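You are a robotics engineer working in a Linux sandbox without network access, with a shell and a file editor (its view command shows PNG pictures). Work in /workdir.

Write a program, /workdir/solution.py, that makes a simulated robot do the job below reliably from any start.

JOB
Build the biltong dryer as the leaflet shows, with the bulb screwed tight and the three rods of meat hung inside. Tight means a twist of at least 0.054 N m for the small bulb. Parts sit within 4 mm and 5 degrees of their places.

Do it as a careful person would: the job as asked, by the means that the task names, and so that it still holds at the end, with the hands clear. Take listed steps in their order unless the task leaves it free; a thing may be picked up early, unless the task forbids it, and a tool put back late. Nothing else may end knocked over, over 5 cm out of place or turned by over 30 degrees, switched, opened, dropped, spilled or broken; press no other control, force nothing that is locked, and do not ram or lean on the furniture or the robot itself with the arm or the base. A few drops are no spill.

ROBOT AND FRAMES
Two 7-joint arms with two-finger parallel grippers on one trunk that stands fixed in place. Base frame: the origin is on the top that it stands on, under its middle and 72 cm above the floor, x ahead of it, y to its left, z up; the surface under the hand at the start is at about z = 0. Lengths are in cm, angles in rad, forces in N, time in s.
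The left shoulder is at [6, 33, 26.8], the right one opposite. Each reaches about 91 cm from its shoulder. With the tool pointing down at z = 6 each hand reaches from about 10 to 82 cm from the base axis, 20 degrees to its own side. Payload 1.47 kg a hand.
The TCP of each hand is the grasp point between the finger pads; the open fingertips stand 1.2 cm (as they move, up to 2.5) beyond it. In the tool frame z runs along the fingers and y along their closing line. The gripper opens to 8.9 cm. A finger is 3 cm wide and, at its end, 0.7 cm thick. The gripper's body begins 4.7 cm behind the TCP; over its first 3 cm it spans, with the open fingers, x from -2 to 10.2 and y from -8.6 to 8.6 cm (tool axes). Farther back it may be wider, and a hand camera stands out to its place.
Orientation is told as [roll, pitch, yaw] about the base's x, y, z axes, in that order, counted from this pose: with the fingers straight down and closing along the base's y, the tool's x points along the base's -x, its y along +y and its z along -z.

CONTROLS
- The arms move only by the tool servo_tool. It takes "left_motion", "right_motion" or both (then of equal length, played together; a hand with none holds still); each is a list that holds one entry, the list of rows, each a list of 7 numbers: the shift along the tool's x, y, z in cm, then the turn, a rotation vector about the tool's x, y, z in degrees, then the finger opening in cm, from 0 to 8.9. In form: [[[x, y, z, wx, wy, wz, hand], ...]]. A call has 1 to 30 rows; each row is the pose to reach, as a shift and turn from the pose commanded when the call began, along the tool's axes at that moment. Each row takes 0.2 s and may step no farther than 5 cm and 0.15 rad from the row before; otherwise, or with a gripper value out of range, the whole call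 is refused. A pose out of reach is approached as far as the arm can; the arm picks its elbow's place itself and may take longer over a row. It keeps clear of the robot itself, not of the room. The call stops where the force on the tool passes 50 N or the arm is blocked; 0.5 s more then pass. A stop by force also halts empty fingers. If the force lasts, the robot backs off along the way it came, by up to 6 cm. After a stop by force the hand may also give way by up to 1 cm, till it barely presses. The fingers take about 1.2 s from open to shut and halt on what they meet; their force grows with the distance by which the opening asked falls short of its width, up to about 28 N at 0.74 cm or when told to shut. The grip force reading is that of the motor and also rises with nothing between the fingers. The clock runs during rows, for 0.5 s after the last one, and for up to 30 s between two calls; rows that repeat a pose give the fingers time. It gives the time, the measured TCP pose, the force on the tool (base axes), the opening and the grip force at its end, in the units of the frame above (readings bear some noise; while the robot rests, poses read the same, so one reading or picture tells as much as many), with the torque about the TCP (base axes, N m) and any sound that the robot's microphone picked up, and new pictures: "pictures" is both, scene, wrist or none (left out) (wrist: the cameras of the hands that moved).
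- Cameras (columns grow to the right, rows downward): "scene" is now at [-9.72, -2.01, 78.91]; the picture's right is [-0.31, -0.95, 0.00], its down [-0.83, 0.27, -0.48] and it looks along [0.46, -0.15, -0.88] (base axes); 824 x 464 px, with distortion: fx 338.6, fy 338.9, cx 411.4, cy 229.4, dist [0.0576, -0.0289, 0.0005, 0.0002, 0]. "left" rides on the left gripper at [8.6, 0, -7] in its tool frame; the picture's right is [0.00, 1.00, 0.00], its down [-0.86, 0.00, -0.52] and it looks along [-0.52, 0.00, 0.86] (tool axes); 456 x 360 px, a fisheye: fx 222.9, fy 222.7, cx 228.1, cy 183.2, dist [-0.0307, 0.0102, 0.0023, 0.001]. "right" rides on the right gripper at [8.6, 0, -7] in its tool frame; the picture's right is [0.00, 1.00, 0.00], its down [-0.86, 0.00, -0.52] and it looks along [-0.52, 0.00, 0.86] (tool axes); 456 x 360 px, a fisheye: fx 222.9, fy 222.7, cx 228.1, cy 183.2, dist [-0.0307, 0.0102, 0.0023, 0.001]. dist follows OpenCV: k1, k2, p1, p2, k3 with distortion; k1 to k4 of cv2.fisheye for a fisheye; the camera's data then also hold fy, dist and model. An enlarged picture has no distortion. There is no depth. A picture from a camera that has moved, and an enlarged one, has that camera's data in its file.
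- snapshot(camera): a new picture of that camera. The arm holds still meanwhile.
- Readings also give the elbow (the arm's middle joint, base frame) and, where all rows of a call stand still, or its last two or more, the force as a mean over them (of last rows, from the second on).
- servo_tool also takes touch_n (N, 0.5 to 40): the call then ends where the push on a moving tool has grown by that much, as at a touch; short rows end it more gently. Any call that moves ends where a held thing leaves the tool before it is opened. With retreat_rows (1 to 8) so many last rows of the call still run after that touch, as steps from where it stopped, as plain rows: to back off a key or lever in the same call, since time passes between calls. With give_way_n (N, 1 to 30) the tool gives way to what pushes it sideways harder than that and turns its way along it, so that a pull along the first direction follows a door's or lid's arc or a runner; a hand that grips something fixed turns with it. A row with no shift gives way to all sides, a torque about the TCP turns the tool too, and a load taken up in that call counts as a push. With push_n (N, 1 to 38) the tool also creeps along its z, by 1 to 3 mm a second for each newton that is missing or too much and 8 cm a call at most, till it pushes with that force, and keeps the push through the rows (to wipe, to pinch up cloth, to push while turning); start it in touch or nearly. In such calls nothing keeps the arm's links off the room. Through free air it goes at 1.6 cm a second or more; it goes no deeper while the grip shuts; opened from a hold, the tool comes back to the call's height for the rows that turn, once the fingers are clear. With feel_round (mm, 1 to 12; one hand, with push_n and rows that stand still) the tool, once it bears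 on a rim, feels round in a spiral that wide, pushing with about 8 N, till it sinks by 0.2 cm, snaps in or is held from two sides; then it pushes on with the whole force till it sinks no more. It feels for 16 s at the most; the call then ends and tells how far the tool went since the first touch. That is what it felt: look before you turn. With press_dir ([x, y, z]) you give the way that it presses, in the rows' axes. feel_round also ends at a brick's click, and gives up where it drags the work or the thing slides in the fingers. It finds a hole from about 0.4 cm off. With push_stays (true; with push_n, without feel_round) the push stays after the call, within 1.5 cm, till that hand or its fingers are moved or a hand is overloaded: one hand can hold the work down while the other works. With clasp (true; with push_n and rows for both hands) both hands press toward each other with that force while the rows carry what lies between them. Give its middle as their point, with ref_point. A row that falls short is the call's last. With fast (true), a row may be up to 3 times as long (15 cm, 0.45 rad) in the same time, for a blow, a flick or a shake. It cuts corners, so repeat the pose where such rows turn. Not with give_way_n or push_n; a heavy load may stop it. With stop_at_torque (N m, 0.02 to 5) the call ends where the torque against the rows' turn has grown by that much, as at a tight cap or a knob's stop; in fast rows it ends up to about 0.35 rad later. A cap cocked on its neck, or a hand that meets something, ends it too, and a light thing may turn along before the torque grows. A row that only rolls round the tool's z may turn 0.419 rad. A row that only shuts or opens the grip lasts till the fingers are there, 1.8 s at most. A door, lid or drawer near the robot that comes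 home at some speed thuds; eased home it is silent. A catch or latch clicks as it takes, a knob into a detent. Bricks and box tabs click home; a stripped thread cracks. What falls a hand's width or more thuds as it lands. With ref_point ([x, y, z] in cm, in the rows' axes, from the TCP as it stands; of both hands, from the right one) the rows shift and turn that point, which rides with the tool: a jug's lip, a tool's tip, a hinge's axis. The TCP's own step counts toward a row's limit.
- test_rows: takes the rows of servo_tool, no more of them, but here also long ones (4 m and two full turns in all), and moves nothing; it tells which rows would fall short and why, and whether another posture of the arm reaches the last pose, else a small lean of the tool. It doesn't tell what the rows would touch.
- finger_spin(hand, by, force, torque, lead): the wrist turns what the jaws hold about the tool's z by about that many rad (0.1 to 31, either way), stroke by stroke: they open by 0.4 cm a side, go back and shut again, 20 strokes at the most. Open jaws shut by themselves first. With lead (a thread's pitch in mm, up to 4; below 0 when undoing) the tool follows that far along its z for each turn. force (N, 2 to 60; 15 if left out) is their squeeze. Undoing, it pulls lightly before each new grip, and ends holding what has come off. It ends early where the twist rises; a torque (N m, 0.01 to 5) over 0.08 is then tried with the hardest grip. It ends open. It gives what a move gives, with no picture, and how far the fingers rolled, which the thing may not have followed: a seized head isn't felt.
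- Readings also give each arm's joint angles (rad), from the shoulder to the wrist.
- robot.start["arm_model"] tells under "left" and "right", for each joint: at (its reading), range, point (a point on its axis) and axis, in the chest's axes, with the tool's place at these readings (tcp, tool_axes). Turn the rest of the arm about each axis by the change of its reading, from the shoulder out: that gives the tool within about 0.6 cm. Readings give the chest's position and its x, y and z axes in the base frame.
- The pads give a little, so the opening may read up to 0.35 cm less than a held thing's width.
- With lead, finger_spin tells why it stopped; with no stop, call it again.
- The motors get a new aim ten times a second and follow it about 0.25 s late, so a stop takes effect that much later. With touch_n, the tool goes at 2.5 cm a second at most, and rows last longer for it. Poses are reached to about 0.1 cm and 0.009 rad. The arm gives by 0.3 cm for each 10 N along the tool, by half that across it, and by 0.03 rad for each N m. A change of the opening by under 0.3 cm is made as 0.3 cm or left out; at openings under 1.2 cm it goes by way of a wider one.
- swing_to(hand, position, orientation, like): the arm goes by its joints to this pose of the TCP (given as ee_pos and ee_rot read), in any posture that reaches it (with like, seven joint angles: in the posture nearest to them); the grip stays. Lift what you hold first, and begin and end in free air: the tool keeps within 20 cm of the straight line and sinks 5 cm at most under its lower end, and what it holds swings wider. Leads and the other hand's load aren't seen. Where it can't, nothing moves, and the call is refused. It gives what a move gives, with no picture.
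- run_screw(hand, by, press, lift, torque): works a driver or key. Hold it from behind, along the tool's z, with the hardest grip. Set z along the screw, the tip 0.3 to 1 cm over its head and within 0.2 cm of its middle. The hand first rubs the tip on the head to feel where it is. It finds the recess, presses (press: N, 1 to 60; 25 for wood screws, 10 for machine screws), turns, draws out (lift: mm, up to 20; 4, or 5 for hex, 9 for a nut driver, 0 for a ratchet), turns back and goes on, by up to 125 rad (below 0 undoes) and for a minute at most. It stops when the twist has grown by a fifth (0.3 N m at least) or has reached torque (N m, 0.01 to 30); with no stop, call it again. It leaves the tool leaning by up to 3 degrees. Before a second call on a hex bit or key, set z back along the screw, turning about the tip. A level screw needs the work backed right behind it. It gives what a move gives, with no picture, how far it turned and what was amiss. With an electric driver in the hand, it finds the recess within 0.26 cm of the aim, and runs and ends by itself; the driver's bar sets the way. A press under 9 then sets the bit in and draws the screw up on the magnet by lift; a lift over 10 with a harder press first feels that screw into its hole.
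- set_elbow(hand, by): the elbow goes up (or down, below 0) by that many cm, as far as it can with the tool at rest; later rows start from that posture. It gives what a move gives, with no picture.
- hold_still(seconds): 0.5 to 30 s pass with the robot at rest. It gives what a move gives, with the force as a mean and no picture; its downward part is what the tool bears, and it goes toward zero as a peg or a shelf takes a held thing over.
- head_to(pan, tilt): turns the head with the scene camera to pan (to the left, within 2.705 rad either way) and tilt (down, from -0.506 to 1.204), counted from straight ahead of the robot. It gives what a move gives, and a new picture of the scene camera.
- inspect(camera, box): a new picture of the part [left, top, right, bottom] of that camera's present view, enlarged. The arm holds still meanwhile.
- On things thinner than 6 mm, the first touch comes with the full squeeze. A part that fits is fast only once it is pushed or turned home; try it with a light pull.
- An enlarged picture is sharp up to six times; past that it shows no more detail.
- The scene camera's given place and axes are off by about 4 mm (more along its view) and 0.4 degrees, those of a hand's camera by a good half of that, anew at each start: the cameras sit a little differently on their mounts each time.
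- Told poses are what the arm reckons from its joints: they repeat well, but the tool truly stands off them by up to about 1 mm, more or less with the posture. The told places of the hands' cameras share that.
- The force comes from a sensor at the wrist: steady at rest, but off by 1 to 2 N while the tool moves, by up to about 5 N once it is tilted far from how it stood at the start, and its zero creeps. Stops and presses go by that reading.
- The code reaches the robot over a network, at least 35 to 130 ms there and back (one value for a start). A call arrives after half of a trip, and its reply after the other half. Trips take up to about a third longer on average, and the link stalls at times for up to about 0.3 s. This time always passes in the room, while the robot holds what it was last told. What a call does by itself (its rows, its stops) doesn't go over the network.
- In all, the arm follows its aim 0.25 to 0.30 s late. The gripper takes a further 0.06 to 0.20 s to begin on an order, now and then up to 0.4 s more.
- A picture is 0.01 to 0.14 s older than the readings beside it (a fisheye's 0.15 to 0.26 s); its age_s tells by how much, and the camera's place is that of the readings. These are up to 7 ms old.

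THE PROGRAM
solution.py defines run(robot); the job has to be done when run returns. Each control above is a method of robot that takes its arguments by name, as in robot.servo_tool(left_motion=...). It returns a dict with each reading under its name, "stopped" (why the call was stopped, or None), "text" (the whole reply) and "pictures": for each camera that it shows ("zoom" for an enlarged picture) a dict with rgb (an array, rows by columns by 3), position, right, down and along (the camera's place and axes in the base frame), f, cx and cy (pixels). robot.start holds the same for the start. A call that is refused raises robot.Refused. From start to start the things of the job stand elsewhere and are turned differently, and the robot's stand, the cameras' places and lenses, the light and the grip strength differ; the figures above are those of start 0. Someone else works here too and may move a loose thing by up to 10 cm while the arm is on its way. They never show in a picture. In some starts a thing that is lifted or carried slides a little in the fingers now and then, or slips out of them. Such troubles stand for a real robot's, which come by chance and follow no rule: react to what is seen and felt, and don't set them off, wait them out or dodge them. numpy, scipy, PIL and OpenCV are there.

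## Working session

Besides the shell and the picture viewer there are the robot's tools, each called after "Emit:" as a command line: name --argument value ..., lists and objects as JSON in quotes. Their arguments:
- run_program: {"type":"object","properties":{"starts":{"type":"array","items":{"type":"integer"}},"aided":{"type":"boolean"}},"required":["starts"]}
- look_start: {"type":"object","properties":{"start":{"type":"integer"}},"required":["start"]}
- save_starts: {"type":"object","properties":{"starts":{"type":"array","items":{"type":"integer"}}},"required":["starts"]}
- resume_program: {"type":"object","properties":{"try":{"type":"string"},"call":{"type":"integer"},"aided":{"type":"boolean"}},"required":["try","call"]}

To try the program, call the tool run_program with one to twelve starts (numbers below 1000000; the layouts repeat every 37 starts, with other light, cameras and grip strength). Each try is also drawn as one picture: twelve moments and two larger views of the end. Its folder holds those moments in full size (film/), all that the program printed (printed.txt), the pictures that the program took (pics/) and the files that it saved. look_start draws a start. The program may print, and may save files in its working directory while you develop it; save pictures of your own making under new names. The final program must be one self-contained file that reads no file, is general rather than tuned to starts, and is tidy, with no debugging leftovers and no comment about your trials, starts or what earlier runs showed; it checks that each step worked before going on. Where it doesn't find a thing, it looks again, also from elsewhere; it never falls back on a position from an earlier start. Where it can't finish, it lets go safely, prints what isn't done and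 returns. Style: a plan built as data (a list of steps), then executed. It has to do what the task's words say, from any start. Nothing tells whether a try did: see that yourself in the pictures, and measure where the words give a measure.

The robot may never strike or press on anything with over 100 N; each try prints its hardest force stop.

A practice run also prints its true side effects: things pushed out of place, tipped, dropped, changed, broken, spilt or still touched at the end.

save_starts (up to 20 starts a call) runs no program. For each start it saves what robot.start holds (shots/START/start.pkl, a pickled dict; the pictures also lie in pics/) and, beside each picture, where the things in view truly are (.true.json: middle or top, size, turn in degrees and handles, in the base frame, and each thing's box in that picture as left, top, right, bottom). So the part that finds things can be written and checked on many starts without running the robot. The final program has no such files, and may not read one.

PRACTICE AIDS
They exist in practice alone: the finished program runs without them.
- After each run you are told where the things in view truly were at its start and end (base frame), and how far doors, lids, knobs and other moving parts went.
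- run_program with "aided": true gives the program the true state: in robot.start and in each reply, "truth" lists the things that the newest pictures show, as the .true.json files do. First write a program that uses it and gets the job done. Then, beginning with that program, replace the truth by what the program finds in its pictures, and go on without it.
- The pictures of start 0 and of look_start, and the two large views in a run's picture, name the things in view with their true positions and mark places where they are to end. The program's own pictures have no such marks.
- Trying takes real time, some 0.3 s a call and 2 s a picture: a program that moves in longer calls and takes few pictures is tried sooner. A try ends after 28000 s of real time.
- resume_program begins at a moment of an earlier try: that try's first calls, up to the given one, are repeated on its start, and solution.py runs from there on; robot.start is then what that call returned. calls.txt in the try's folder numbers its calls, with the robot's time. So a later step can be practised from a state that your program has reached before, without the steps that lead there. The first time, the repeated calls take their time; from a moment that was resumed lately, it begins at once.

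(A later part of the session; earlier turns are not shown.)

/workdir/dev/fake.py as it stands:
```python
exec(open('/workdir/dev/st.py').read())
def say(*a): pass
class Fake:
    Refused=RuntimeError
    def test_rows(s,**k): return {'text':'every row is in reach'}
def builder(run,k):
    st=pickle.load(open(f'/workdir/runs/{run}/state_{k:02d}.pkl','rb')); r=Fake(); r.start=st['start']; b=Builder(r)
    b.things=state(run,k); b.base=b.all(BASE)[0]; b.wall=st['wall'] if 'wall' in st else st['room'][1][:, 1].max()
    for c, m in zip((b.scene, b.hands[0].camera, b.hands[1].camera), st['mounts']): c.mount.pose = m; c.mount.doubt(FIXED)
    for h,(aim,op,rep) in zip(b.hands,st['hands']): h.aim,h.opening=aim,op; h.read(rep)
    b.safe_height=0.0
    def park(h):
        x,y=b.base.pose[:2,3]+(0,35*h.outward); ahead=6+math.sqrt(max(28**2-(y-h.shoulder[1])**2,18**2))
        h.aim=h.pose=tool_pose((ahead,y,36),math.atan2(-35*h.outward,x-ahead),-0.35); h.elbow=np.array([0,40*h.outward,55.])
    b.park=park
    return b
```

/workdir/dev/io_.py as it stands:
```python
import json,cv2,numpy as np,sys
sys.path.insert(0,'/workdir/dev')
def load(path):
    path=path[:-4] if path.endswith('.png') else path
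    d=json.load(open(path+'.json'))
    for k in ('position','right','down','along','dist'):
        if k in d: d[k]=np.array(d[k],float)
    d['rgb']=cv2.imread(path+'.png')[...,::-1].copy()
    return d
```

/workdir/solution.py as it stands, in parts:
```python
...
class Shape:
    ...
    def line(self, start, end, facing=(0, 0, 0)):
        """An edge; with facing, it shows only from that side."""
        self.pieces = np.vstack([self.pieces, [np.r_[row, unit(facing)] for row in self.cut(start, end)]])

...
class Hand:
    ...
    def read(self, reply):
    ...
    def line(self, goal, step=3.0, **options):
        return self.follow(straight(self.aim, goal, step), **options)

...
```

```bash
cd /workdir; cat src/40_hand.py src/50_bench.py src/55_plan.py
```

```text
# ---------------------------------------------------------------- cameras and arms

INNERMOST = 22.0
WOUND = 1.0
ELBOW_ROOM, ELBOW_DRIFT = 14.0, 0.7


class Camera:
    def __init__(self, robot, name, doubt):
        self.robot, self.name = robot, name
        self.mount = Estimate(np.eye(4), doubt)
        self.lens = Picture(robot.start['pictures'][name], self.mount)
        self.told = self.lens.told

    def box_round(self, points):
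        """The box of the present view that holds the points."""
        rows, columns = self.lens.rgb.shape[:2]
        size = np.array([columns, rows])
        pixels = np.clip(self.lens.pixels(apply(inverse(self.told @ self.mount.pose), points)), 0, size)
        half = np.maximum(np.ptp(pixels, axis=0) / 2, size / 12)
        middle = np.clip((pixels.min(axis=0) + pixels.max(axis=0)) / 2, half, size - half)
        return [int(value) for value in (*(middle - half), *(middle + half))]

    def point(self, pan, tilt_down):
        """Turns the head that carries this camera."""
        self.told = Picture(self.robot.head_to(pan=pan, tilt=tilt_down)['pictures'][self.name], self.mount).told

    def take(self, points=None, screens=()):
        """A picture of the whole view, or one enlarged round the points."""
        if points is None:
            data = self.robot.snapshot(camera=self.name)['pictures'][self.name]
        else:
            data = self.robot.inspect(camera=self.name, box=self.box_round(points))['pictures']['zoom']
        return Picture(data, self.mount, None, screens)


class Hand:
    """One arm with its gripper. Its aim is the pose last commanded, its pose the one measured."""

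    def __init__(self, robot, side):
        self.robot, self.side = robot, side
        self.outward = 1 if side == 'left' else -1
        self.shoulder = np.array([6.0, 33.0 * self.outward])
        self.camera = Camera(robot, side, (0.25, 0.25, 0.5, 0.005, 0.005, 0.005))
        self.camera_place = inverse(self.told_pose(robot.start)) @ self.camera.told
        self.opening = OPEN
        self.read(robot.start)
        self.aim = self.pose

    def told_pose(self, reply):
        rotation = Rotation.from_euler('xyz', reply[self.side + '_ee_rot']).as_matrix()
        return make_pose(reply[self.side + '_ee_pos'], rotation) @ DOWN

    def read(self, reply):
        self.reply = reply
        self.pose = self.told_pose(reply)
        self.camera.told = self.pose @ self.camera_place
        self.force = np.array(reply[self.side + '_contact_force'])
        self.torque = np.array(reply[self.side + '_ft_torque'])
        self.width = reply[self.side + '_grip_width']
        self.joints = reply[self.side + '_joint angles']
        self.elbow = np.array(reply[self.side + '_elbow'])
        self.fell_short = any('out of reach' in key for key in reply)
        self.blocked = 'blocked' in (reply.get('stopped') or '')
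        if any('leant' in key for key in reply): print('LEANT', [key for key in reply if 'leant' in key], self.elbow, self.joints)  #DBG

    def placed(self):
        return [(self.pose, solid) for solid in gripper_solids(round(float(np.clip(self.width, 0, OPEN)), 1))]

    def arm(self):
        """The hand, the forearm and the upper arm as solids."""
        ball = np.array(circle(6, 0, 8) + circle(4, 4.5, 8) + circle(4, -4.5, 8))
        links = [Solid(np.vstack([ball + self.elbow, ball + end])) for end in (apply(self.pose, (0, 0, -28)), (*self.shoulder, 27))]
        return self.placed() + [(np.eye(4), link) for link in links]

    def motion(self, poses):
        rows, last = [], np.zeros(3)
        for pose in poses:
            change = difference(self.aim, pose)
            last = min(change[3:], change[3:] - 2 * PI * unit(change[3:]), key=lambda vector: np.linalg.norm(vector - last))
            rows.append([*map(float, change[:3]), *map(float, np.degrees(last)), float(self.opening)])
        return {self.side + '_motion': [rows]}

    def follow(self, poses, **options):
        """Moves through the poses; returns whether nothing stopped the hand."""
        for first in range(0, len(poses), 30):
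            batch = poses[first:first + 30]
            self.read(self.robot.servo_tool(**self.motion(batch), **options))
            error = difference(batch[-1], self.pose)
            stopped = self.reply['stopped'] or self.fell_short
            strayed = np.linalg.norm(error[:3]) > 0.15 or np.linalg.norm(error[3:]) > 0.01
            self.aim = self.pose if stopped or strayed else nudged(batch[-1], 0.3 * error)
            if stopped:
                return False
        return True

    def retrace(self, poses):
        """Goes back to the first of the poses from wherever among them the hand is."""
        nearest = np.argmin([np.linalg.norm(difference(self.aim, pose) * (1, 1, 1, 10, 10, 10)) for pose in poses])
        return self.line(poses[max(nearest - 1, 0)]) and self.follow(poses[:nearest][::-1])

    def line(self, goal, step=3.0, **options):
        return self.follow(straight(self.aim, goal, step), **options)

    def grip(self, opening):
        self.opening = opening
        self.follow([self.aim])

    @property
    def wound(self):
        """Whether the upper arm has turned so far about itself that the shoulder may come to its end."""
        return abs(self.joints[2]) > WOUND

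    def raise_elbow(self, allowed=0.4):
        """Keeps the arm from winding up, as long as that can be done with the tool at rest."""
        if allowed < abs(self.joints[2]) < PI / 2:
            self.read(self.robot.set_elbow(hand=self.side, by=30))
            print('   elbow', self.side, self.elbow, self.joints[2], self.reply['stopped'])  #DBG

    def cruise(self, poses, wall):
        """Follows poses through free air. The elbow drifts sideways as the wrist rolls, so near the wall, which lies
        at that y, it is raised again every few rows."""
        while poses:
            count = int(np.clip((self.elbow[1] - wall - 4) / ELBOW_DRIFT, 5, 30))
            if not self.follow(poses[:count]):
                return False
            poses = poses[count:]
            if self.elbow[1] - wall < ELBOW_ROOM: print('   near wall %.1f' % (self.elbow[1] - wall), self.joints[2], count)  #DBG
            if self.elbow[1] - wall < ELBOW_ROOM:
                self.raise_elbow(0.1)
        self.raise_elbow()
        return True

    def swing(self, goal):
        """Goes to the goal by the joints, into the arm's plain posture. The tool strays on the way. Returns whether it went."""
        bearing, _, _, roll, _, _ = self.polar(goal)
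        plain = [-self.outward * bearing, -0.6, 0.0, 2.2, 0.0, 1.5, self.outward * (roll - PI)]
        angles = Rotation.from_matrix((goal @ inverse(DOWN))[:3, :3]).as_euler('xyz')
        print('   swing', self.side, self.joints)  #DBG
        try:
            self.read(self.robot.swing_to(hand=self.side, position=goal[:3, 3].tolist(), orientation=angles.tolist(),
                                          like=list(map(float, plain))))
        except self.robot.Refused:
            print('   swung not')  #DBG
            return False
        self.aim = self.pose
        print('   swung', self.joints, self.reply['stopped'])  #DBG
        return not self.reply['stopped']

    def polar(self, pose):
        """Bearing and radius from the shoulder, height, the wrist's roll and the two leans."""
        x, y = pose[:2, 3] - self.shoulder
        bearing, yaw = math.atan2(y, x), heading(pose @ inverse(DOWN))
        leans = rotvec(pose @ inverse(DOWN) @ turn(z=-yaw))[:2]
        return np.array([bearing, math.hypot(x, y), pose[2, 3], (yaw - bearing) % (2 * PI), *leans])

    def strain(self, pose):
        """How awkward a pose is for the wrist and the shoulder; infinite where it is hopeless."""
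        roll = self.polar(pose)[3]
        radius = np.linalg.norm(apply(pose, (0, 0, -25))[:2] - self.shoulder)
        if min(roll, 2 * PI - roll) < 0.3 or not 19 < radius < 76:
            return math.inf
        return 1.5 * max(0.0, abs(roll - PI) - 2.1) + 0.15 * max(0.0, 26 - radius, radius - 68)

    def sweep(self, start, goal, bulge=0.0):
        """Poses round the shoulder from start to goal, bulging outwards by so much, that never roll the wrist
        through its stop."""
        first, last = self.polar(start), self.polar(goal)
        if np.linalg.norm(start[:2, 3] - self.aim[:2, 3]) < 12 and np.allclose(start[:3, :3], self.aim[:3, :3], atol=0.05):
            roll = PI + self.outward * self.joints[6]
            first[3] = roll + wrap(first[3] - roll)
        span = last - first
        length = math.hypot(span[0] * (max(first[1], last[1]) + max(bulge, 0)), abs(span[1]) + PI * abs(bulge), span[2])
        count = max(1, math.ceil(max(length / 4.0, math.hypot(span[0] + span[3], span[4], span[5]) / 0.13)))
        poses = []
        for share in np.arange(1, count + 1) / count:
            bearing, radius, z, roll, lean_x, lean_y = first + share * span
            radius = max(radius + bulge * math.sin(PI * share), min(radius, INNERMOST))
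            place = self.shoulder + radius * np.array([math.cos(bearing), math.sin(bearing)])
            poses.append(shift(*place, z) @ turn(lean_x, lean_y) @ turn(z=bearing + roll) @ DOWN)
        return poses

    def way(self, start, goal, height, lead, bulge):
        """Straight up to the height, lead cm towards the goal, on round the shoulder, and straight down."""
        above_start, above_goal = (shift(z=max(0.0, height - pose[2, 3])) @ pose for pose in (start, goal))
        ahead = shift(*lead * unit(above_goal[:2, 3] - above_start[:2, 3])) @ above_start
        across = [above_start] + straight(above_start, ahead, 2.0) + self.sweep(ahead, above_goal, bulge)
        return straight(start, above_start, 4.0), across, [above_goal] + straight(above_goal, goal, 4.0)

    def reaches(self, poses):
        picks = np.unique(np.linspace(0, len(poses) - 1, 30).round().astype(int))
        reply = self.robot.test_rows(**self.motion([poses[k] for k in picks]))
        if 'every row is in reach' not in reply['text']: print('   no reach:', str([v for k, v in reply.items() if 'short' in k])[:150])  #DBG
        return 'every row is in reach' in reply['text']


def viewing_pose(target, bearing, elevation, reach):
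    """The tool's pose that puts its camera on that bearing and elevation from the target, clear of the fingers."""
    eye = np.add(target, reach * np.array([math.cos(bearing) * math.cos(elevation),
                                           math.sin(bearing) * math.cos(elevation), math.sin(elevation)]))
    return shift(*eye) @ tool_pose((0, 0, 0), bearing + PI, elevation - 1.25) @ shift(-8.6, 0, 7)


# ---------------------------------------------------------------- the bench: what stands where

TABLE = ((-2, 72), (-78, 78))
TABLE_TOP, WALL = block(200, 200, -10, 0), block(200, 10, 0, 100, y=-10)
PARKED, OVER_ALL, OVER_PARTS = 36.0, 31.0, 22.0
WALL_BEHIND_STAND, WALL_BESIDE_BASE = 17.5, 53.0
# Ways round: how far to go straight at first, and how far to swing out.
DETOURS = ((0, 0), (0, -7), (0, -14), (10, 0), (0, 8))
SLACK = (0.04, 0.04, 0.04, 0.001, 0.001, 0.001)
WANTED = (RACK, STAND, LEAFLET, LID, FAN, DISH, DISH, GUARD)
# Views for the left hand, mirrored for the right: offset from the base's middle, bearing, elevation, distance.
FIRST_VIEWS = (((0, 0, 2), -1.3, 1.1, 32), ((0, 27, 0), -PI / 2, 1.15, 41), ((20, 36, 0), 0, 1.2, 41),
               ((-2, 38, 0), PI / 2, 1.3, 41), ((0, 0, 2), 1.3, 1.0, 32))
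MORE_VIEWS = (((-10, 25, 0), 0, 1.05, 43), ((30, 40, 0), -PI / 2, 1.3, 41), ((5, 55, 0), -0.8, 1.2, 41),
              ((-12, 55, 0), 0, 1.05, 43), ((10, 25, 0), 0.8, 1.3, 41))


class GiveUp(Exception):
    """The job cannot go on."""


class Mishap(Exception):
    """This attempt at a step has failed."""


def robot_mounts():
    shape = Shape()
    for y in (33, -33):
        shape.lathe((6.5, 0), (6.5, 1.2), frame=shift(6, y))
        shape.lathe((4.8, 1.2), (4.8, 32), frame=shift(6, y))
    shape.lathe((5.2, 0), (5.2, 4.6))
    shape.solids += [block(10, 3, 4.5, 9.2, x=-2.3), Solid(rectangle(2.2, 1.8, 9) + rectangle(2.2, 1.8, 72, x=-13))]
    return Body(shape, np.eye(4))


def as_told(picture):
    """The same picture, with nothing about its camera left to adjust."""
    return Picture(picture.data, Estimate(picture.mount.pose), None, picture.screens)


class Bench:
    def __init__(self, robot):
        self.robot = robot
        self.hands = [Hand(robot, 'left'), Hand(robot, 'right')]
        self.scene = Camera(robot, 'scene', (0.5, 0.5, 1.0, 0.008, 0.008, 0.008))
        self.mounts = robot_mounts()
        self.wall = TABLE[1][0]
        self.base = Thing(BASE)
        self.things = []
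        self.safe_height = OVER_ALL

    def all(self, kind):
        return [thing for thing in self.things if thing.kind is kind]

    def other(self, hand):
        return self.hands[1 - self.hands.index(hand)]

    def scenery(self, *without):
        return [self.mounts] + [thing for thing in self.things if thing not in without]

    def obstacles(self, hand, *without):
        placed = [entry for body in self.scenery(*without) for entry in body.placed()]
        return as_obstacles(placed + self.other(hand).arm() + [(np.eye(4), TABLE_TOP), (shift(y=self.wall), WALL)])

    def take(self, camera, points=None):
        return camera.take(points, [entry for hand in self.hands for entry in hand.arm()])

    def routes(self, hand, start, goal, points, obstacles):
        """Ways from start to goal on which the points, riding with the tool, pass everything: low and roomy ones first."""
        for margin in (1.5, 0.5):
            detours = list(DETOURS if distance(start, goal) > 15 else DETOURS[:1])
            for height in max(self.safe_height, min(start[2, 3], goal[2, 3])) + np.arange(0, 40, 2.0):
                for detour in list(detours):
                    rise, across, fall = hand.way(start, goal, height, *detour)
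                    tested = [across[-1], *across[bool(detour[0]):]]
                    if clearance(points, tested, obstacles, margin + 0.1, margin) > margin:
                        detours.remove(detour)
                        yield [start] + rise + across + fall

    def ways(self, hand, goal, points, obstacles):
        """The routes from here that the arm can make."""
        return filter(hand.reaches, self.routes(hand, hand.aim, goal, points, obstacles))

    def travel(self, hand, goal, points, obstacles):
        """Follows the first way to the goal; where the arm gets stuck after all, goes back and follows the next."""
        for way in self.ways(hand, goal, points, obstacles):
            if hand.cruise(way, self.wall):
                return True
            say(hand, '   travel stop')  #DBG
            if not ((hand.fell_short or hand.blocked) and hand.retrace(way)):
                break
        print('   travel not possible', hand.side, where(goal @ inverse(DOWN)))  #DBG
        return False

    def visit(self, hand, goal):
        """Takes the empty hand to a pose. Returns whether it got there."""
        return self.travel(hand, goal, gripper_skin(hand.opening), self.obstacles(hand))

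    def view(self, hand, offset, bearing, elevation, reach):
        target = self.base.pose[:3, 3] + np.multiply(offset, (1, hand.outward, 1))
        return self.visit(hand, viewing_pose(target, bearing * hand.outward, elevation, reach))

    def park(self, hand):
        """Puts the hand aside, high up, where its camera sees the base between the open fingers; unwinds the arm there."""
        x, y = self.base.pose[:2, 3] + (0, 35 * hand.outward)
        aheads = [hand.shoulder[0] + math.sqrt(max(radius ** 2 - (y - hand.shoulder[1]) ** 2, 18 ** 2)) for radius in (28, 32, 37)]
        goals = [tool_pose((ahead, y, PARKED), math.atan2(-35 * hand.outward, x - ahead), -0.35) for ahead in aheads]
        there = any(np.linalg.norm(difference(hand.pose, goal) * (1, 1, 1, 15, 15, 15)) < 3 for goal in goals)
        if not (there or any(self.visit(hand, goal) for goal in goals)):
            hand.line(shift(z=max(0.0, PARKED - hand.aim[2, 3])) @ hand.aim)
            if hand.pose[2, 3] < OVER_ALL or not hand.swing(goals[0]):
                raise GiveUp(f'the {hand.side} hand cannot get out of the way')
        if hand.wound and hand.swing(hand.aim):
            hand.raise_elbow()
        if hand.opening != OPEN:
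            hand.grip(OPEN)

    def seek(self, thing, pictures, area=TABLE, attitudes=()):
        """Puts the thing where it matches the pictures best, clear of all others, upright or in one of the attitudes.
        Returns whether it matches anywhere."""
        kind, stand_in, scenery = thing.kind, thing.whole(), self.scenery(*thing.group)
        others = as_obstacles([entry for body in scenery for entry in body.placed()])
        upper = kind.shape.skin[kind.shape.skin[:, 2] > 0.6 * kind.shape.skin[:, 2].max()]
        footprint = np.vstack([upper * (1, 1, share) + (0, 0, 0.8) for share in (0.4, 1.0)])
        spots = search(stand_in.shape, pictures, scenery, area, kind.floor, kind.turns)
        for attitude in attitudes:
            lying = Shape()
            lying.include(stand_in.shape, attitude)
            spots += [(score, pose @ attitude) for score, pose in search(lying, pictures, scenery, area, kind.floor, 1)[:2]]
        matches = []
        for score, pose in sorted(spots, key=lambda spot: -spot[0]):
            if score > kind.match and len(matches) < 3 + len(attitudes) and clearance(footprint, [pose], others, 0.0) > -0.05:
                stand_in.pose = pose
                stand_in.doubt(kind.doubt)
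                adjust([stand_in], pictures, scenery, WIDE)
                share = locate(stand_in, pictures, (0, 0.15 * kind.shape.corners[:, 1].max(), 0, 0, 0, 0), scenery, 1, 0)
                matches.append((score * share, stand_in.pose))
                print('   cand', kind.name, '%.2f %.2f' % (score, share), where(stand_in.pose))  #DBG
        rating, pose = max(matches, key=lambda match: match[0], default=(0, None))
        if rating > kind.match:
            thing.move_to(min((pose @ likeness for likeness in kind.likenesses()),
                              key=lambda alike: abs(wrap(heading(alike) - heading(thing.pose)))))
            self.things += [member for member in thing.group if member not in self.things]
        return rating > kind.match

    def find_base(self):
        for pan, tilt_down in ((None, None), (0.0, 1.1), (-0.5, 1.0), (0.5, 1.0)):
            if pan is not None:
                self.scene.point(pan, tilt_down)
            if self.seek(self.base, [as_told(self.take(self.scene))], ((10, 60), (-45, 45))):
                return
        raise GiveUp('the base is nowhere to be seen')

    def calibrate(self, pictures):
        """Finds how the cameras sit on their mounts, from their views of the base."""
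        base = self.base
        base.doubt(FLAT)
        for span in (2.4, 2.4, 0.8):
            for picture in pictures:
                seen, view = Body(base.shape, base.pose, (1, 1, 1, 0.008, 0.008, 0.02)), as_told(picture)
                locate(seen, [view], (span, span, span, 0, 0, 0), tries=4)
                picture.slack = Estimate(np.eye(4), SLACK)
                picture.slack.pose = inverse(view.pose) @ base.pose @ inverse(seen.pose) @ view.pose
            adjust([base], pictures)
            print('calib', where(base.pose), [('%.2f' % support(base, [p])[0], np.abs(difference(np.eye(4), p.slack.pose)[:3]).max().round(2).item()) for p in pictures])  #DBG
        for estimate in (base, self.scene.mount, *(hand.camera.mount for hand in self.hands)):
            estimate.doubt(FIXED)

    def tour(self, views):
        """Lets each hand look round its side. Returns the close pictures of the base and the wide ones."""
        close, wide = [], []
        self.park(self.hands[1])
        for hand in self.hands:
            for offset, bearing, elevation, reach in views:
                if self.view(hand, offset, bearing, elevation, reach):
                    if reach < 35:
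                        close.append(self.take(hand.camera, self.base.corners))
                    else:
                        wide.append(self.take(hand.camera))
            self.park(hand)
            close.append(self.take(hand.camera, self.base.corners))
        return close + [self.take(self.scene, self.base.corners)], wide + [self.take(self.scene)]

    def fence(self):
        """Allows for a wall on the right, just beyond the things that stand there."""
        stands = self.all(STAND)
        wall = stands[0].pose[1, 3] - WALL_BEHIND_STAND if stands else self.base.pose[1, 3] - WALL_BESIDE_BASE
        self.wall = min(wall, *(thing.corners[:, 1].min() - 0.3 for thing in self.things))

    def survey(self):
        self.find_base()
        self.fence()
        close, wide = self.tour(FIRST_VIEWS)
        self.calibrate(close)
        missing = [thing for thing in map(Thing, WANTED) if not self.seek(thing, wide)]
        self.fence()
        if missing:
            wide += self.tour(MORE_VIEWS)[1]
            for thing in missing:
                self.seek(thing, wide)
            self.fence()
        self.safe_height = 0.0 if all(map(self.all, (RACK, STAND, LEAFLET))) else OVER_ALL


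# ---------------------------------------------------------------- the plan

ALONG, ACROSS = (0, PI), (PI / 2, -PI / 2)
ALL_ROUND = np.arange(24) * PI / 12
LEANS = (0.0, 0.26, -0.26, 0.52, -0.52)


@dataclass
class Hold:
    """The opening before, the width held and the opening after; grips are (cost, the tool's pose in the part's axes)."""
    opening: float
    width: float
    release: float
    grips: list


def pinch(spot, width, yaw, lean=0.0):
    """The tool's pose whose fingers, shut to that width, reach down to the spot."""
    return tool_pose(np.add(spot, (0, 0, finger_reach(width) * math.cos(lean) + 1.55 * abs(math.sin(lean)))), yaw, lean)


def pinches(spot, width, yaws, leans=(0.0,), cost=0.0):
    return [(cost + 2 * abs(lean), pinch(spot, width, yaw, lean)) for yaw in yaws for lean in leans]


HOLDS = {
    BULB: Hold(4.5, 2.56, 4.5, pinches((0, 0, 2.2), 2.56, ALL_ROUND, (0.0, 0.17, -0.17))
               + pinches((0, 0, 3.0), 2.56, ALL_ROUND, cost=1.5)),
    GUARD: Hold(7.2, 5.05, 6.5, pinches((0, 0, 3.6), 5.05, ALL_ROUND, LEANS)),
    DISH: Hold(2.6, 0.3, 1.6, [grip for side in (-1, 1) for grip in pinches((0, side * 2.7, 1.0), 0.3, ALONG, LEANS)
                               + pinches((side * 4.4, 0, 1.0), 0.3, ACROSS, LEANS, cost=0.3)]),
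    BOARD: Hold(3.0, 1.2, 2.6, pinches((0, 0, 11.9), 1.2, ACROSS)),
    PANE: Hold(2.8, 0.8, 2.2, pinches((0, 0, 10.6), 0.8, ACROSS)),
    ROD: Hold(2.0, 0.8, 1.25, [(abs(roll), shift(z=ROD_AXIS) @ turn(y=roll) @ pinch((0, 0, -1.25), 0.8, yaw))
                              for roll in (0, 0.25, -0.25, 0.42, -0.42) for yaw in ACROSS]),
    LID: Hold(7.4, 5.5, 7.0, pinches((0, 0, 1.78), 5.5, ALL_ROUND, LEANS)),
    FAN: Hold(7.5, 5.55, 7.0, pinches((0, 0, 0.95), 5.55, ALL_ROUND, LEANS)),
}


@dataclass
class Step:
    """place is the part's pose on its host. Counted from there, the part comes among others at the height entry, meets
    what takes it at the height mouth, and is in below the height play. A snug part has less room there than can be
    seen; short is where the fingers must stop; twist is in N m."""
    name: str
    kind: Kind
    place: np.ndarray
    entry: float
    mouth: float
    play: float = 0.5
    host: Kind = BASE
    snug: bool = False
    short: float = 0.0
    twist: float = 0.0


PLAN = [
    Step('screw in the bulb', BULB, shift(z=3.1), 1.3, 1.3, 1.05, twist=0.08),
    Step('set the guard over the bulb', GUARD, shift(z=DECK), 5.8, 0.6, 0.25),
    Step('set the left dish in its pocket', DISH, shift(0, POCKET_Y, 1.0), 1.4, 1.4, 1.05, short=0.45),
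    Step('set the right dish in its pocket', DISH, shift(0, -POCKET_Y, 1.0), 1.4, 1.4, 1.05, short=0.45),
    Step('stand the right end board in its slot', BOARD, shift(0, -SLOT_Y, 1.05) @ turn(z=-PI / 2), 3.0, 1.4, snug=True),
    Step('stand the left end board in its slot', BOARD, shift(0, SLOT_Y, 1.05) @ turn(z=PI / 2), 3.0, 1.4, snug=True),
    Step('slide the far pane down its grooves', PANE, shift(GROOVE, 0, DECK), 13.4, 13.4, snug=True),
    Step('slide the near pane down its grooves', PANE, shift(-GROOVE, 0, DECK), 13.4, 13.4, snug=True),
    Step('hang the far rod in its notches', ROD, shift(NOTCH, 0, 5.2), 10.6, 1.4),
    Step('hang the near rod in its notches', ROD, shift(-NOTCH, 0, 5.2), 10.6, 1.4),
    Step('hang the middle rod in its notches', ROD, shift(0, 0, 5.2), 10.6, 1.4),
    Step('put on the lid', LID, shift(z=15.1), 0.8, 0.8, 0.33),
    Step('set the fan in the collar', FAN, shift(z=1.85), 1.35, 1.35, 0.7, host=LID),
]
```

```bash
cd /workdir; cat > dev/final.sh <<'EOF'
#!/bin/bash
# final build: concatenates the sources without the debug lines
cd /workdir
python3 - <<'PY'
import glob, re
parts = []
for name in sorted(glob.glob('src/*.py')):
    lines = [line for line in open(name).read().split('\n') if not line.rstrip().endswith('#DBG')]
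    parts.append('\n'.join(lines).strip('\n'))
open('solution.py', 'w').write('\n\n\n'.join(parts) + '\n')
PY
python3 -m py_compile solution.py && wc solution.py && awk 'length > 130' solution.py | wc -l
EOF
chmod +x dev/final.sh; dev/final.sh; cp solution.py dev/solution_fallback.py; cat dev/drops.py; cat dev/body_drop.py; cat dev/spy.py; cat dev/body.py; python3 -m pyflakes solution.py 2>&1 | head
```

```text
 1635  8983 76200 solution.py
5
exec(open('/workdir/dev/fake.py').read())
def cases(kind=None):
    out=[]
    for f in sorted(glob.glob('/workdir/runs/032_start*/drops.pkl')):
        run=f.split('/')[-2]
        for k,d in enumerate(pickle.load(open(f,'rb'))):
            if kind and kind not in d['kind']: continue
            T=[t for t in d['truth'] if t['name'].endswith(d['kind']) or t['name'].endswith(' '+d['kind'])]
            T=[t for t in T if t['centre'][2]>-5]
            if d['kind'] in ('pane','end board','dish'): T=[t for t in T if np.linalg.norm(np.subtract(t['centre'][:2],d['guess'][:2,3]))<19]
            if T: out.append(dict(run=run,k=k,kind=KINDS[d['kind']],guess=d['guess'],shots=d['shots'],truth=T))
    if not kind or kind=='lid': out.append(dict(run='031_start4',k=11,kind=LID,guess=shift(32.8,-24.8),shots=(150,155),truth=[dict(centre=[31.7,-34.7,10.5],tilt=40)],real=True))
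    if not kind or kind=='fan': out.append(dict(run='031_start16',k=12,kind=FAN,guess=shift(19.6,-1.9),shots=(216,221),truth=[dict(centre=[8.9,-6.8,1.5],tilt=180)],real=True))
    return out
def setup(c):
    b=builder(c['run'],c['k'])
    if c.get('real'): b.things=[t for t in b.things if t.kind is not c['kind']]
    th=Thing(c['kind'],c['guess']); pics=[pic_of(shot(c['run'],n)) for n in range(c['shots'][0],c['shots'][1]+1)]
    return b,th,pics
def miss(c,pose):
    co=c['kind'].shape.corners; mid=apply(pose,(co.min(0)+co.max(0))/2)
    return min((np.linalg.norm(mid-t['centre']),abs(math.degrees(tilt(pose))-t['tilt'])) for t in c['truth'])
class _Truth:
    def __init__(s, robot): s._r = robot; s.n = 0; s.start = robot.start; s.Refused = robot.Refused; s.seen = []
    def __getattr__(s, k):
        f = getattr(s._r, k)
        def g(**kw):
            s.n += 1; r = f(**kw)
            if r.get('truth') and r.get('pictures'): s.seen.append(r['truth'])
            return r
        return g
def _dump(b, name):
    ids = {id(t): k for k, t in enumerate(b.things)}
    st = dict(things=[(t.kind.name, t.pose, t.built, ids.get(id(t.holder))) for t in b.things], wall=b.wall, calls=b.robot.n, start=b.robot.start, told=b.scene.told,
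              mounts=[c.mount.pose for c in (b.scene, b.hands[0].camera, b.hands[1].camera)], hands=[(h.aim, h.opening, h.reply) for h in b.hands])
    _pickle.dump(st, open(name, 'wb'))
def run(robot):
    robot = _Truth(robot); b = Builder(robot); b.survey()
    seed = int(abs(robot.start['left_ee_pos'][0] * 100)); dice = np.random.default_rng(seed)
    script = [[(1, 1), (4, 0), (5, 1), (4, 1), (2, 1), (12, 1)], [(4, 0), (5, 0), (6, 1), (7, 1), (11, 1), (1, 1), (12, 1)]][seed % 2]
    if seed % 2 == 0: script = [(1, 1), (4, 1), (5, 1), (2, 1), (3, 1), (12, 1)]
    gone = []; drops = []
    for k, drop in script:
        step = PLAN[k]
        try:
            if not drop: b.perform(step); continue
            if k == 12: step = Step('x', FAN, shift(z=16.95), 1.35, 1.35)
            thing = next(t for t in b.all(step.kind) if not t.built)
            move = b.pick_up(step, thing); hand = move.hand
            way = next(b.ways(hand, b.above(move, step.entry + 1.2), move.bulk(), b.obstacles(hand, thing)))
            far = [np.linalg.norm(p[:2, 3] - way[0][:2, 3]) for p in way]
            at = next(i for i, d in enumerate(far) if d >= dice.uniform(0.35, 0.85) * far[-1])
            part = way[:at + 3]; rows = []
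            if len(part) > 30: hand.follow(part[:-30]); at -= len(part) - 30; part = part[-30:]
            m = hand.motion(part)
            for r in m[hand.side + '_motion'][0][max(0, at - 1):]: r[6] = min(OPEN, move.hold.width + 1.5)
            hand.read(robot.servo_tool(**m)); hand.aim = hand.pose; hand.opening = min(OPEN, move.hold.width + 1.5); b.carried = None
            thing.ride(None); thing.pose = hand.pose @ inverse(move.grip); guess = thing.pose
            thing.pose = upright(shift(z=-thing.pose[2, 3]) @ thing.pose); b.things.remove(thing)
            hand.line(shift(z=6) @ hand.aim)
            first = len(_LOG) + 1; robot.seen = []
            seek = b.seek; b.seek = lambda *a: True
            b.find_again(thing); b.seek = seek
            truth = {}
            for T in robot.seen:
                for t in (T['things'] if isinstance(T, dict) else T): truth[t['name'], tuple(np.round(t['centre']))] = t
            mine = [t for t in truth.values() if step.kind.name in t['name']]
            mine.sort(key=lambda t: np.linalg.norm(np.subtract(t['centre'][:2], guess[:2, 3])))
            print('DROP', step.kind.name, where(guess), [(t['centre'], t['yaw'], t['tilt'], t['foot_top_z']) for t in mine[:2]], 'shots', first, len(_LOG), 'call', robot.n)
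            drops.append(dict(kind=step.kind.name, guess=guess, shots=(first, len(_LOG)), truth=list(truth.values()), call=robot.n))
            _dump(b, 'state_%02d.pkl' % (len(drops) - 1)); _pickle.dump(drops, open('drops.pkl', 'wb'))
            b.safe_height = 18.0
        except (GiveUp, Mishap, StopIteration) as e:
            print('skip', k, repr(e))
            if b.carried: b.put_back()


import pickle as _pickle
_LOG = []
_take = Camera.take
def _spy_take(self, points=None, screens=()):
    p = _take(self, points, screens)
    _LOG.append(dict(camera=self.name, data={k: v for k, v in p.data.items()}, tag=_TAG[0], mount=self.mount.pose.copy(),
                     screens=[(a,b.corners) for a,b in screens], hands={h.side: (h.pose.copy(), h.width) for h in _HANDS}))
    with open('shot_%03d.pkl' % len(_LOG), 'wb') as f: _pickle.dump(_LOG[-1], f)
    p.number = len(_LOG)
    return p
Camera.take = _spy_take
_HANDS = []; _TAG = ['']
_init = Hand.__init__
def _spy_init(self, *a):
    _init(self, *a); _HANDS[:] = [h for h in _HANDS if h.side != self.side] + [self]
Hand.__init__ = _spy_init
np.set_printoptions(precision=3, suppress=True, linewidth=200)
def say(h, tag=''):
    r = h.reply; s = h.side
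    print(tag, r['time_s'], r[s + '_ee_pos'], 'F', r[s + '_contact_force'], 'T', r[s + '_ft_torque'], 'w', h.width, (r['stopped'] or '').split('): ')[-1][:40],
          [str(v)[:200] for k, v in r.items() if 'reach' in k] or '', h.joints if any('reach' in k for k in r) else '')
def where(p): return '(%.2f %.2f %.2f y%.1f t%.1f)' % (*p[:3, 3], math.degrees(heading(p)), math.degrees(tilt(p)))

_out = open('log.txt', 'w')
_print = print
def print(*a, **k):
    _print(*a, **k, file=_out); _out.flush()
    if not str(a[0]).startswith((' ', '==', 'calib')): _print(*a, **k)
FIRST, LAST, STATE = %s, %s, %r
class _Counter:
    def __init__(s, robot): s._r = robot; s.n = 0; s.start = robot.start; s.Refused = robot.Refused
    def __getattr__(s, k):
        f = getattr(s._r, k)
        def g(**kw):
            s.n += 1; return f(**kw)
        return g
def _dump(b, name):
    import sys
    ids = {id(t): k for k, t in enumerate(b.things)}
    st = dict(things=[(t.kind.name, t.pose, t.built, ids.get(id(t.holder))) for t in b.things], wall=b.wall, calls=b.robot.n, start=b.robot.start, told=b.scene.told,
              mounts=[c.mount.pose for c in (b.scene, b.hands[0].camera, b.hands[1].camera)], hands=[(h.aim, h.opening, h.reply) for h in b.hands])
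    _pickle.dump(st, open(name, 'wb'))
def _load(robot, name):
    st = _pickle.load(open(name, 'rb')); robot.start = st['start']; robot.n = st['calls']; b = Builder(robot)
    kinds = {k.name: k for k in (BASE, BULB, GUARD, DISH, BOARD, PANE, ROD, LID, FAN, LEAFLET, RACK, STAND)}
    for n, pose, place, _ in st['things']:
        t = Thing(kinds[n], pose); t.riders = []; t.built = place is not None and place is not False; b.things.append(t)
    for t, (_, _, _, h) in zip(b.things, st['things']):
        if h is not None: t.ride(b.things[h])
    b.base = b.all(BASE)[0]; b.wall = st['wall'] if 'wall' in st else st['room'][1][:, 1].max()
    for c, m in zip((b.scene, b.hands[0].camera, b.hands[1].camera), st['mounts']): c.mount.pose = m; c.mount.doubt(FIXED)
    for h, (aim, op, rep) in zip(b.hands, st['hands']): h.aim, h.opening = aim, op; h.read(rep)
    b.safe_height = 0.0; b.scene.told = st.get('told', b.scene.told)
    return b
def run(robot):
    import time
    robot = _Counter(robot)
    if STATE: b = _load(robot, '/workdir/runs/' + STATE + '/state_%%02d.pkl' %% FIRST)
    else:
        b = Builder(robot); b.survey()
        for t in b.things: print(' ',t.kind.name, where(t.pose))
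    for k in range(FIRST, LAST):
        _dump(b, 'state_%%02d.pkl' %% k); print('== step', k, PLAN[k].name, 'calls', robot.n, 'cpu %%.0f' %% time.process_time(), [h.joints[2] for h in b.hands]); _TAG[0] = str(k)
        try: b.perform(PLAN[k])
        except GiveUp as e: print('GIVE UP', k, e); b.stand_back(); return
    _dump(b, 'state_%%02d.pkl' %% LAST); print('== end calls', robot.n)
    if LAST == len(PLAN): b.stand_back()
python3.13: No module named pyflakes
```

```bash
cd /workdir; cat dev/eng.py; cat dev/st.py; cat dev/fake.py; cat dev/ed.py
```

```text
import sys,glob,json
sys.path.insert(0,'/workdir/dev')
from io_ import load
for f in sorted(glob.glob('/workdir/src/*.py')): exec(compile(open(f).read(),f,'exec'))
np.set_printoptions(precision=3,suppress=True,linewidth=160)
def overlay(bodies,pic,sc=2,scenery=()):
    im=cv2.resize(pic.rgb.astype(np.uint8)[...,::-1],None,fx=sc,fy=sc,interpolation=cv2.INTER_CUBIC)
    for t in traces(bodies,[pic],scenery):
        o,s,_=t.match(0.)
        for p,sp,oo,ss,n in zip(t.pixels,t.span,o,s,t.noise):
            col=(0,255,0) if abs(oo)<1.6*n and ss>.35 else (0,0,255)
            a,b=[tuple(int(v) for v in (((p+k*sp)+.5)*sc-.5)*16) for k in(-.25,.25)]
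            cv2.line(im,a,b,col,1,cv2.LINE_AA,4)
    return im
def outline(im,pic,placed,sc,col=(0,255,255)):
    for pose,s in placed:
        P=apply(pose,s.facets.reshape(-1,3))
        if (apply(inverse(pic.pose),P)[:,2]<.5).any(): continue
        px=((pic.project(P)+.5)*sc-.5)
        cv2.polylines(im,[cv2.convexHull(np.clip(px,-5000,5000).astype(np.int32))],True,col,1,cv2.LINE_AA)
    return im
def sheet(ims,cols,out='/workdir/pics/a.png'):
    h=max(i.shape[0] for i in ims);w=max(i.shape[1] for i in ims);rows=(len(ims)+cols-1)//cols
    M=np.zeros((rows*h,cols*w,3),np.uint8)
    for k,i in enumerate(ims): M[k//cols*h:k//cols*h+i.shape[0],k%cols*w:k%cols*w+i.shape[1]]=i
    cv2.imwrite(out,M)
import pickle
def shots(run):
    out=[]
    for f in sorted(glob.glob(f'/workdir/runs/{run}/shot_*.pkl')): out.append(pickle.load(open(f,'rb')))
    return out
def screens_of(s): return [(a,Solid(b)) for a,b in s['screens']] if 'screens' in s else [(p,so) for p,w in s['hands'].values() for so in gripper_solids(round(float(np.clip(w,0,OPEN)),1))]
def pic_of(s,mount=None,slack=None): return Picture(s['data'],mount or Estimate(s['mount']),slack,screens_of(s))
def rectify(p,frame,z,hx,hy,res=20,grid=2):
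    xs=np.arange(hx,-hx,-1/res);ys=np.arange(hy,-hy,-1/res)
    G=np.stack(np.broadcast_arrays(xs[:,None],ys[None,:],z),-1)
    px=p.project(apply(frame,G)).astype(np.float32)
    im=cv2.remap(p.rgb.astype(np.uint8)[...,::-1].copy(),px,None,cv2.INTER_CUBIC)
    for x in np.arange(-int(hx/grid)*grid,hx,grid):
        r=int((hx-x)*res);cv2.line(im,(0,r),(8,r),(0,255,255),1);cv2.putText(im,'%g'%x,(9,r+4),0,.35,(0,255,255))
        for y in np.arange(-int(hy/grid)*grid,hy,grid): cv2.circle(im,(int((hy-y)*res),r),1,(0,255,255),-1)
    for y in np.arange(-int(hy/grid)*grid,hy,grid):
        c=int((hy-y)*res);cv2.putText(im,'%g'%y,(c-8,10),0,.35,(0,255,255))
    return im
def truth(start):
    T={}
    for c in('scene','left','right'):
        for t in json.load(open(f'/workdir/shots/{start%37}/pics/000_{c}.true.json'))['things']: T[t['name'],tuple(t['centre'])]=t
    return list(T.values())
def true_poses(start,name):
    return [shift(t['centre'][0],t['centre'][1],t['centre'][2]-t['size'][2]/2)@turn(z=math.radians(t['yaw']+(180 if 'board' in name else 90))) for t in sorted(truth(start),key=lambda t:t['centre']) if name in t['name']]
def where(p): return '(%.2f %.2f %.2f y%.1f t%.1f)' % (*p[:3, 3], math.degrees(heading(p)), math.degrees(tilt(p)))
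exec(open('/workdir/dev/eng.py').read())
KINDS={k.name: k for k in (BASE, BULB, GUARD, DISH, BOARD, PANE, ROD, LID, FAN, LEAFLET, RACK, STAND)}
def state(run,k):
    st=pickle.load(open(f'/workdir/runs/{run}/state_{k:02d}.pkl','rb')); things=[]
    for n,pose,place,_ in st['things']:
        t=Thing(KINDS[n],pose); t.riders=[]; t.built=place is not None and place is not False; things.append(t)
    for t,(_,_,_,h) in zip(things,st['things']):
        if h is not None: t.ride(things[h])
    return things
def shot(run,k): return pickle.load(open(f'/workdir/runs/{run}/shot_{k:03d}.pkl','rb'))
exec(open('/workdir/dev/st.py').read())
def say(*a): pass
class Fake:
    Refused=RuntimeError
    def test_rows(s,**k): return {'text':'every row is in reach'}
def builder(run,k):
    st=pickle.load(open(f'/workdir/runs/{run}/state_{k:02d}.pkl','rb')); r=Fake(); r.start=st['start']; b=Builder(r)
    b.things=state(run,k); b.base=b.all(BASE)[0]; b.wall=st['wall'] if 'wall' in st else st['room'][1][:, 1].max()
    for c, m in zip((b.scene, b.hands[0].camera, b.hands[1].camera), st['mounts']): c.mount.pose = m; c.mount.doubt(FIXED)
    for h,(aim,op,rep) in zip(b.hands,st['hands']): h.aim,h.opening=aim,op; h.read(rep)
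    b.safe_height=0.0
    def park(h):
        x,y=b.base.pose[:2,3]+(0,35*h.outward); ahead=6+math.sqrt(max(28**2-(y-h.shoulder[1])**2,18**2))
        h.aim=h.pose=tool_pose((ahead,y,36),math.atan2(-35*h.outward,x-ahead),-0.35); h.elbow=np.array([0,40*h.outward,55.])
    b.park=park
    return b
def sub(f,a,b):
    s=open('/workdir/src/'+f).read(); assert s.count(a)==1,(f,a,s.count(a)); open('/workdir/src/'+f,'w').write(s.replace(a,b))
def span(f,a,b,new):
    s=open('/workdir/src/'+f).read(); assert s.count(a)==1,(f,a,s.count(a)); i=s.index(a); j=s.index(b,i) if b else len(s); open('/workdir/src/'+f,'w').write(s[:i]+new+s[j:])
```

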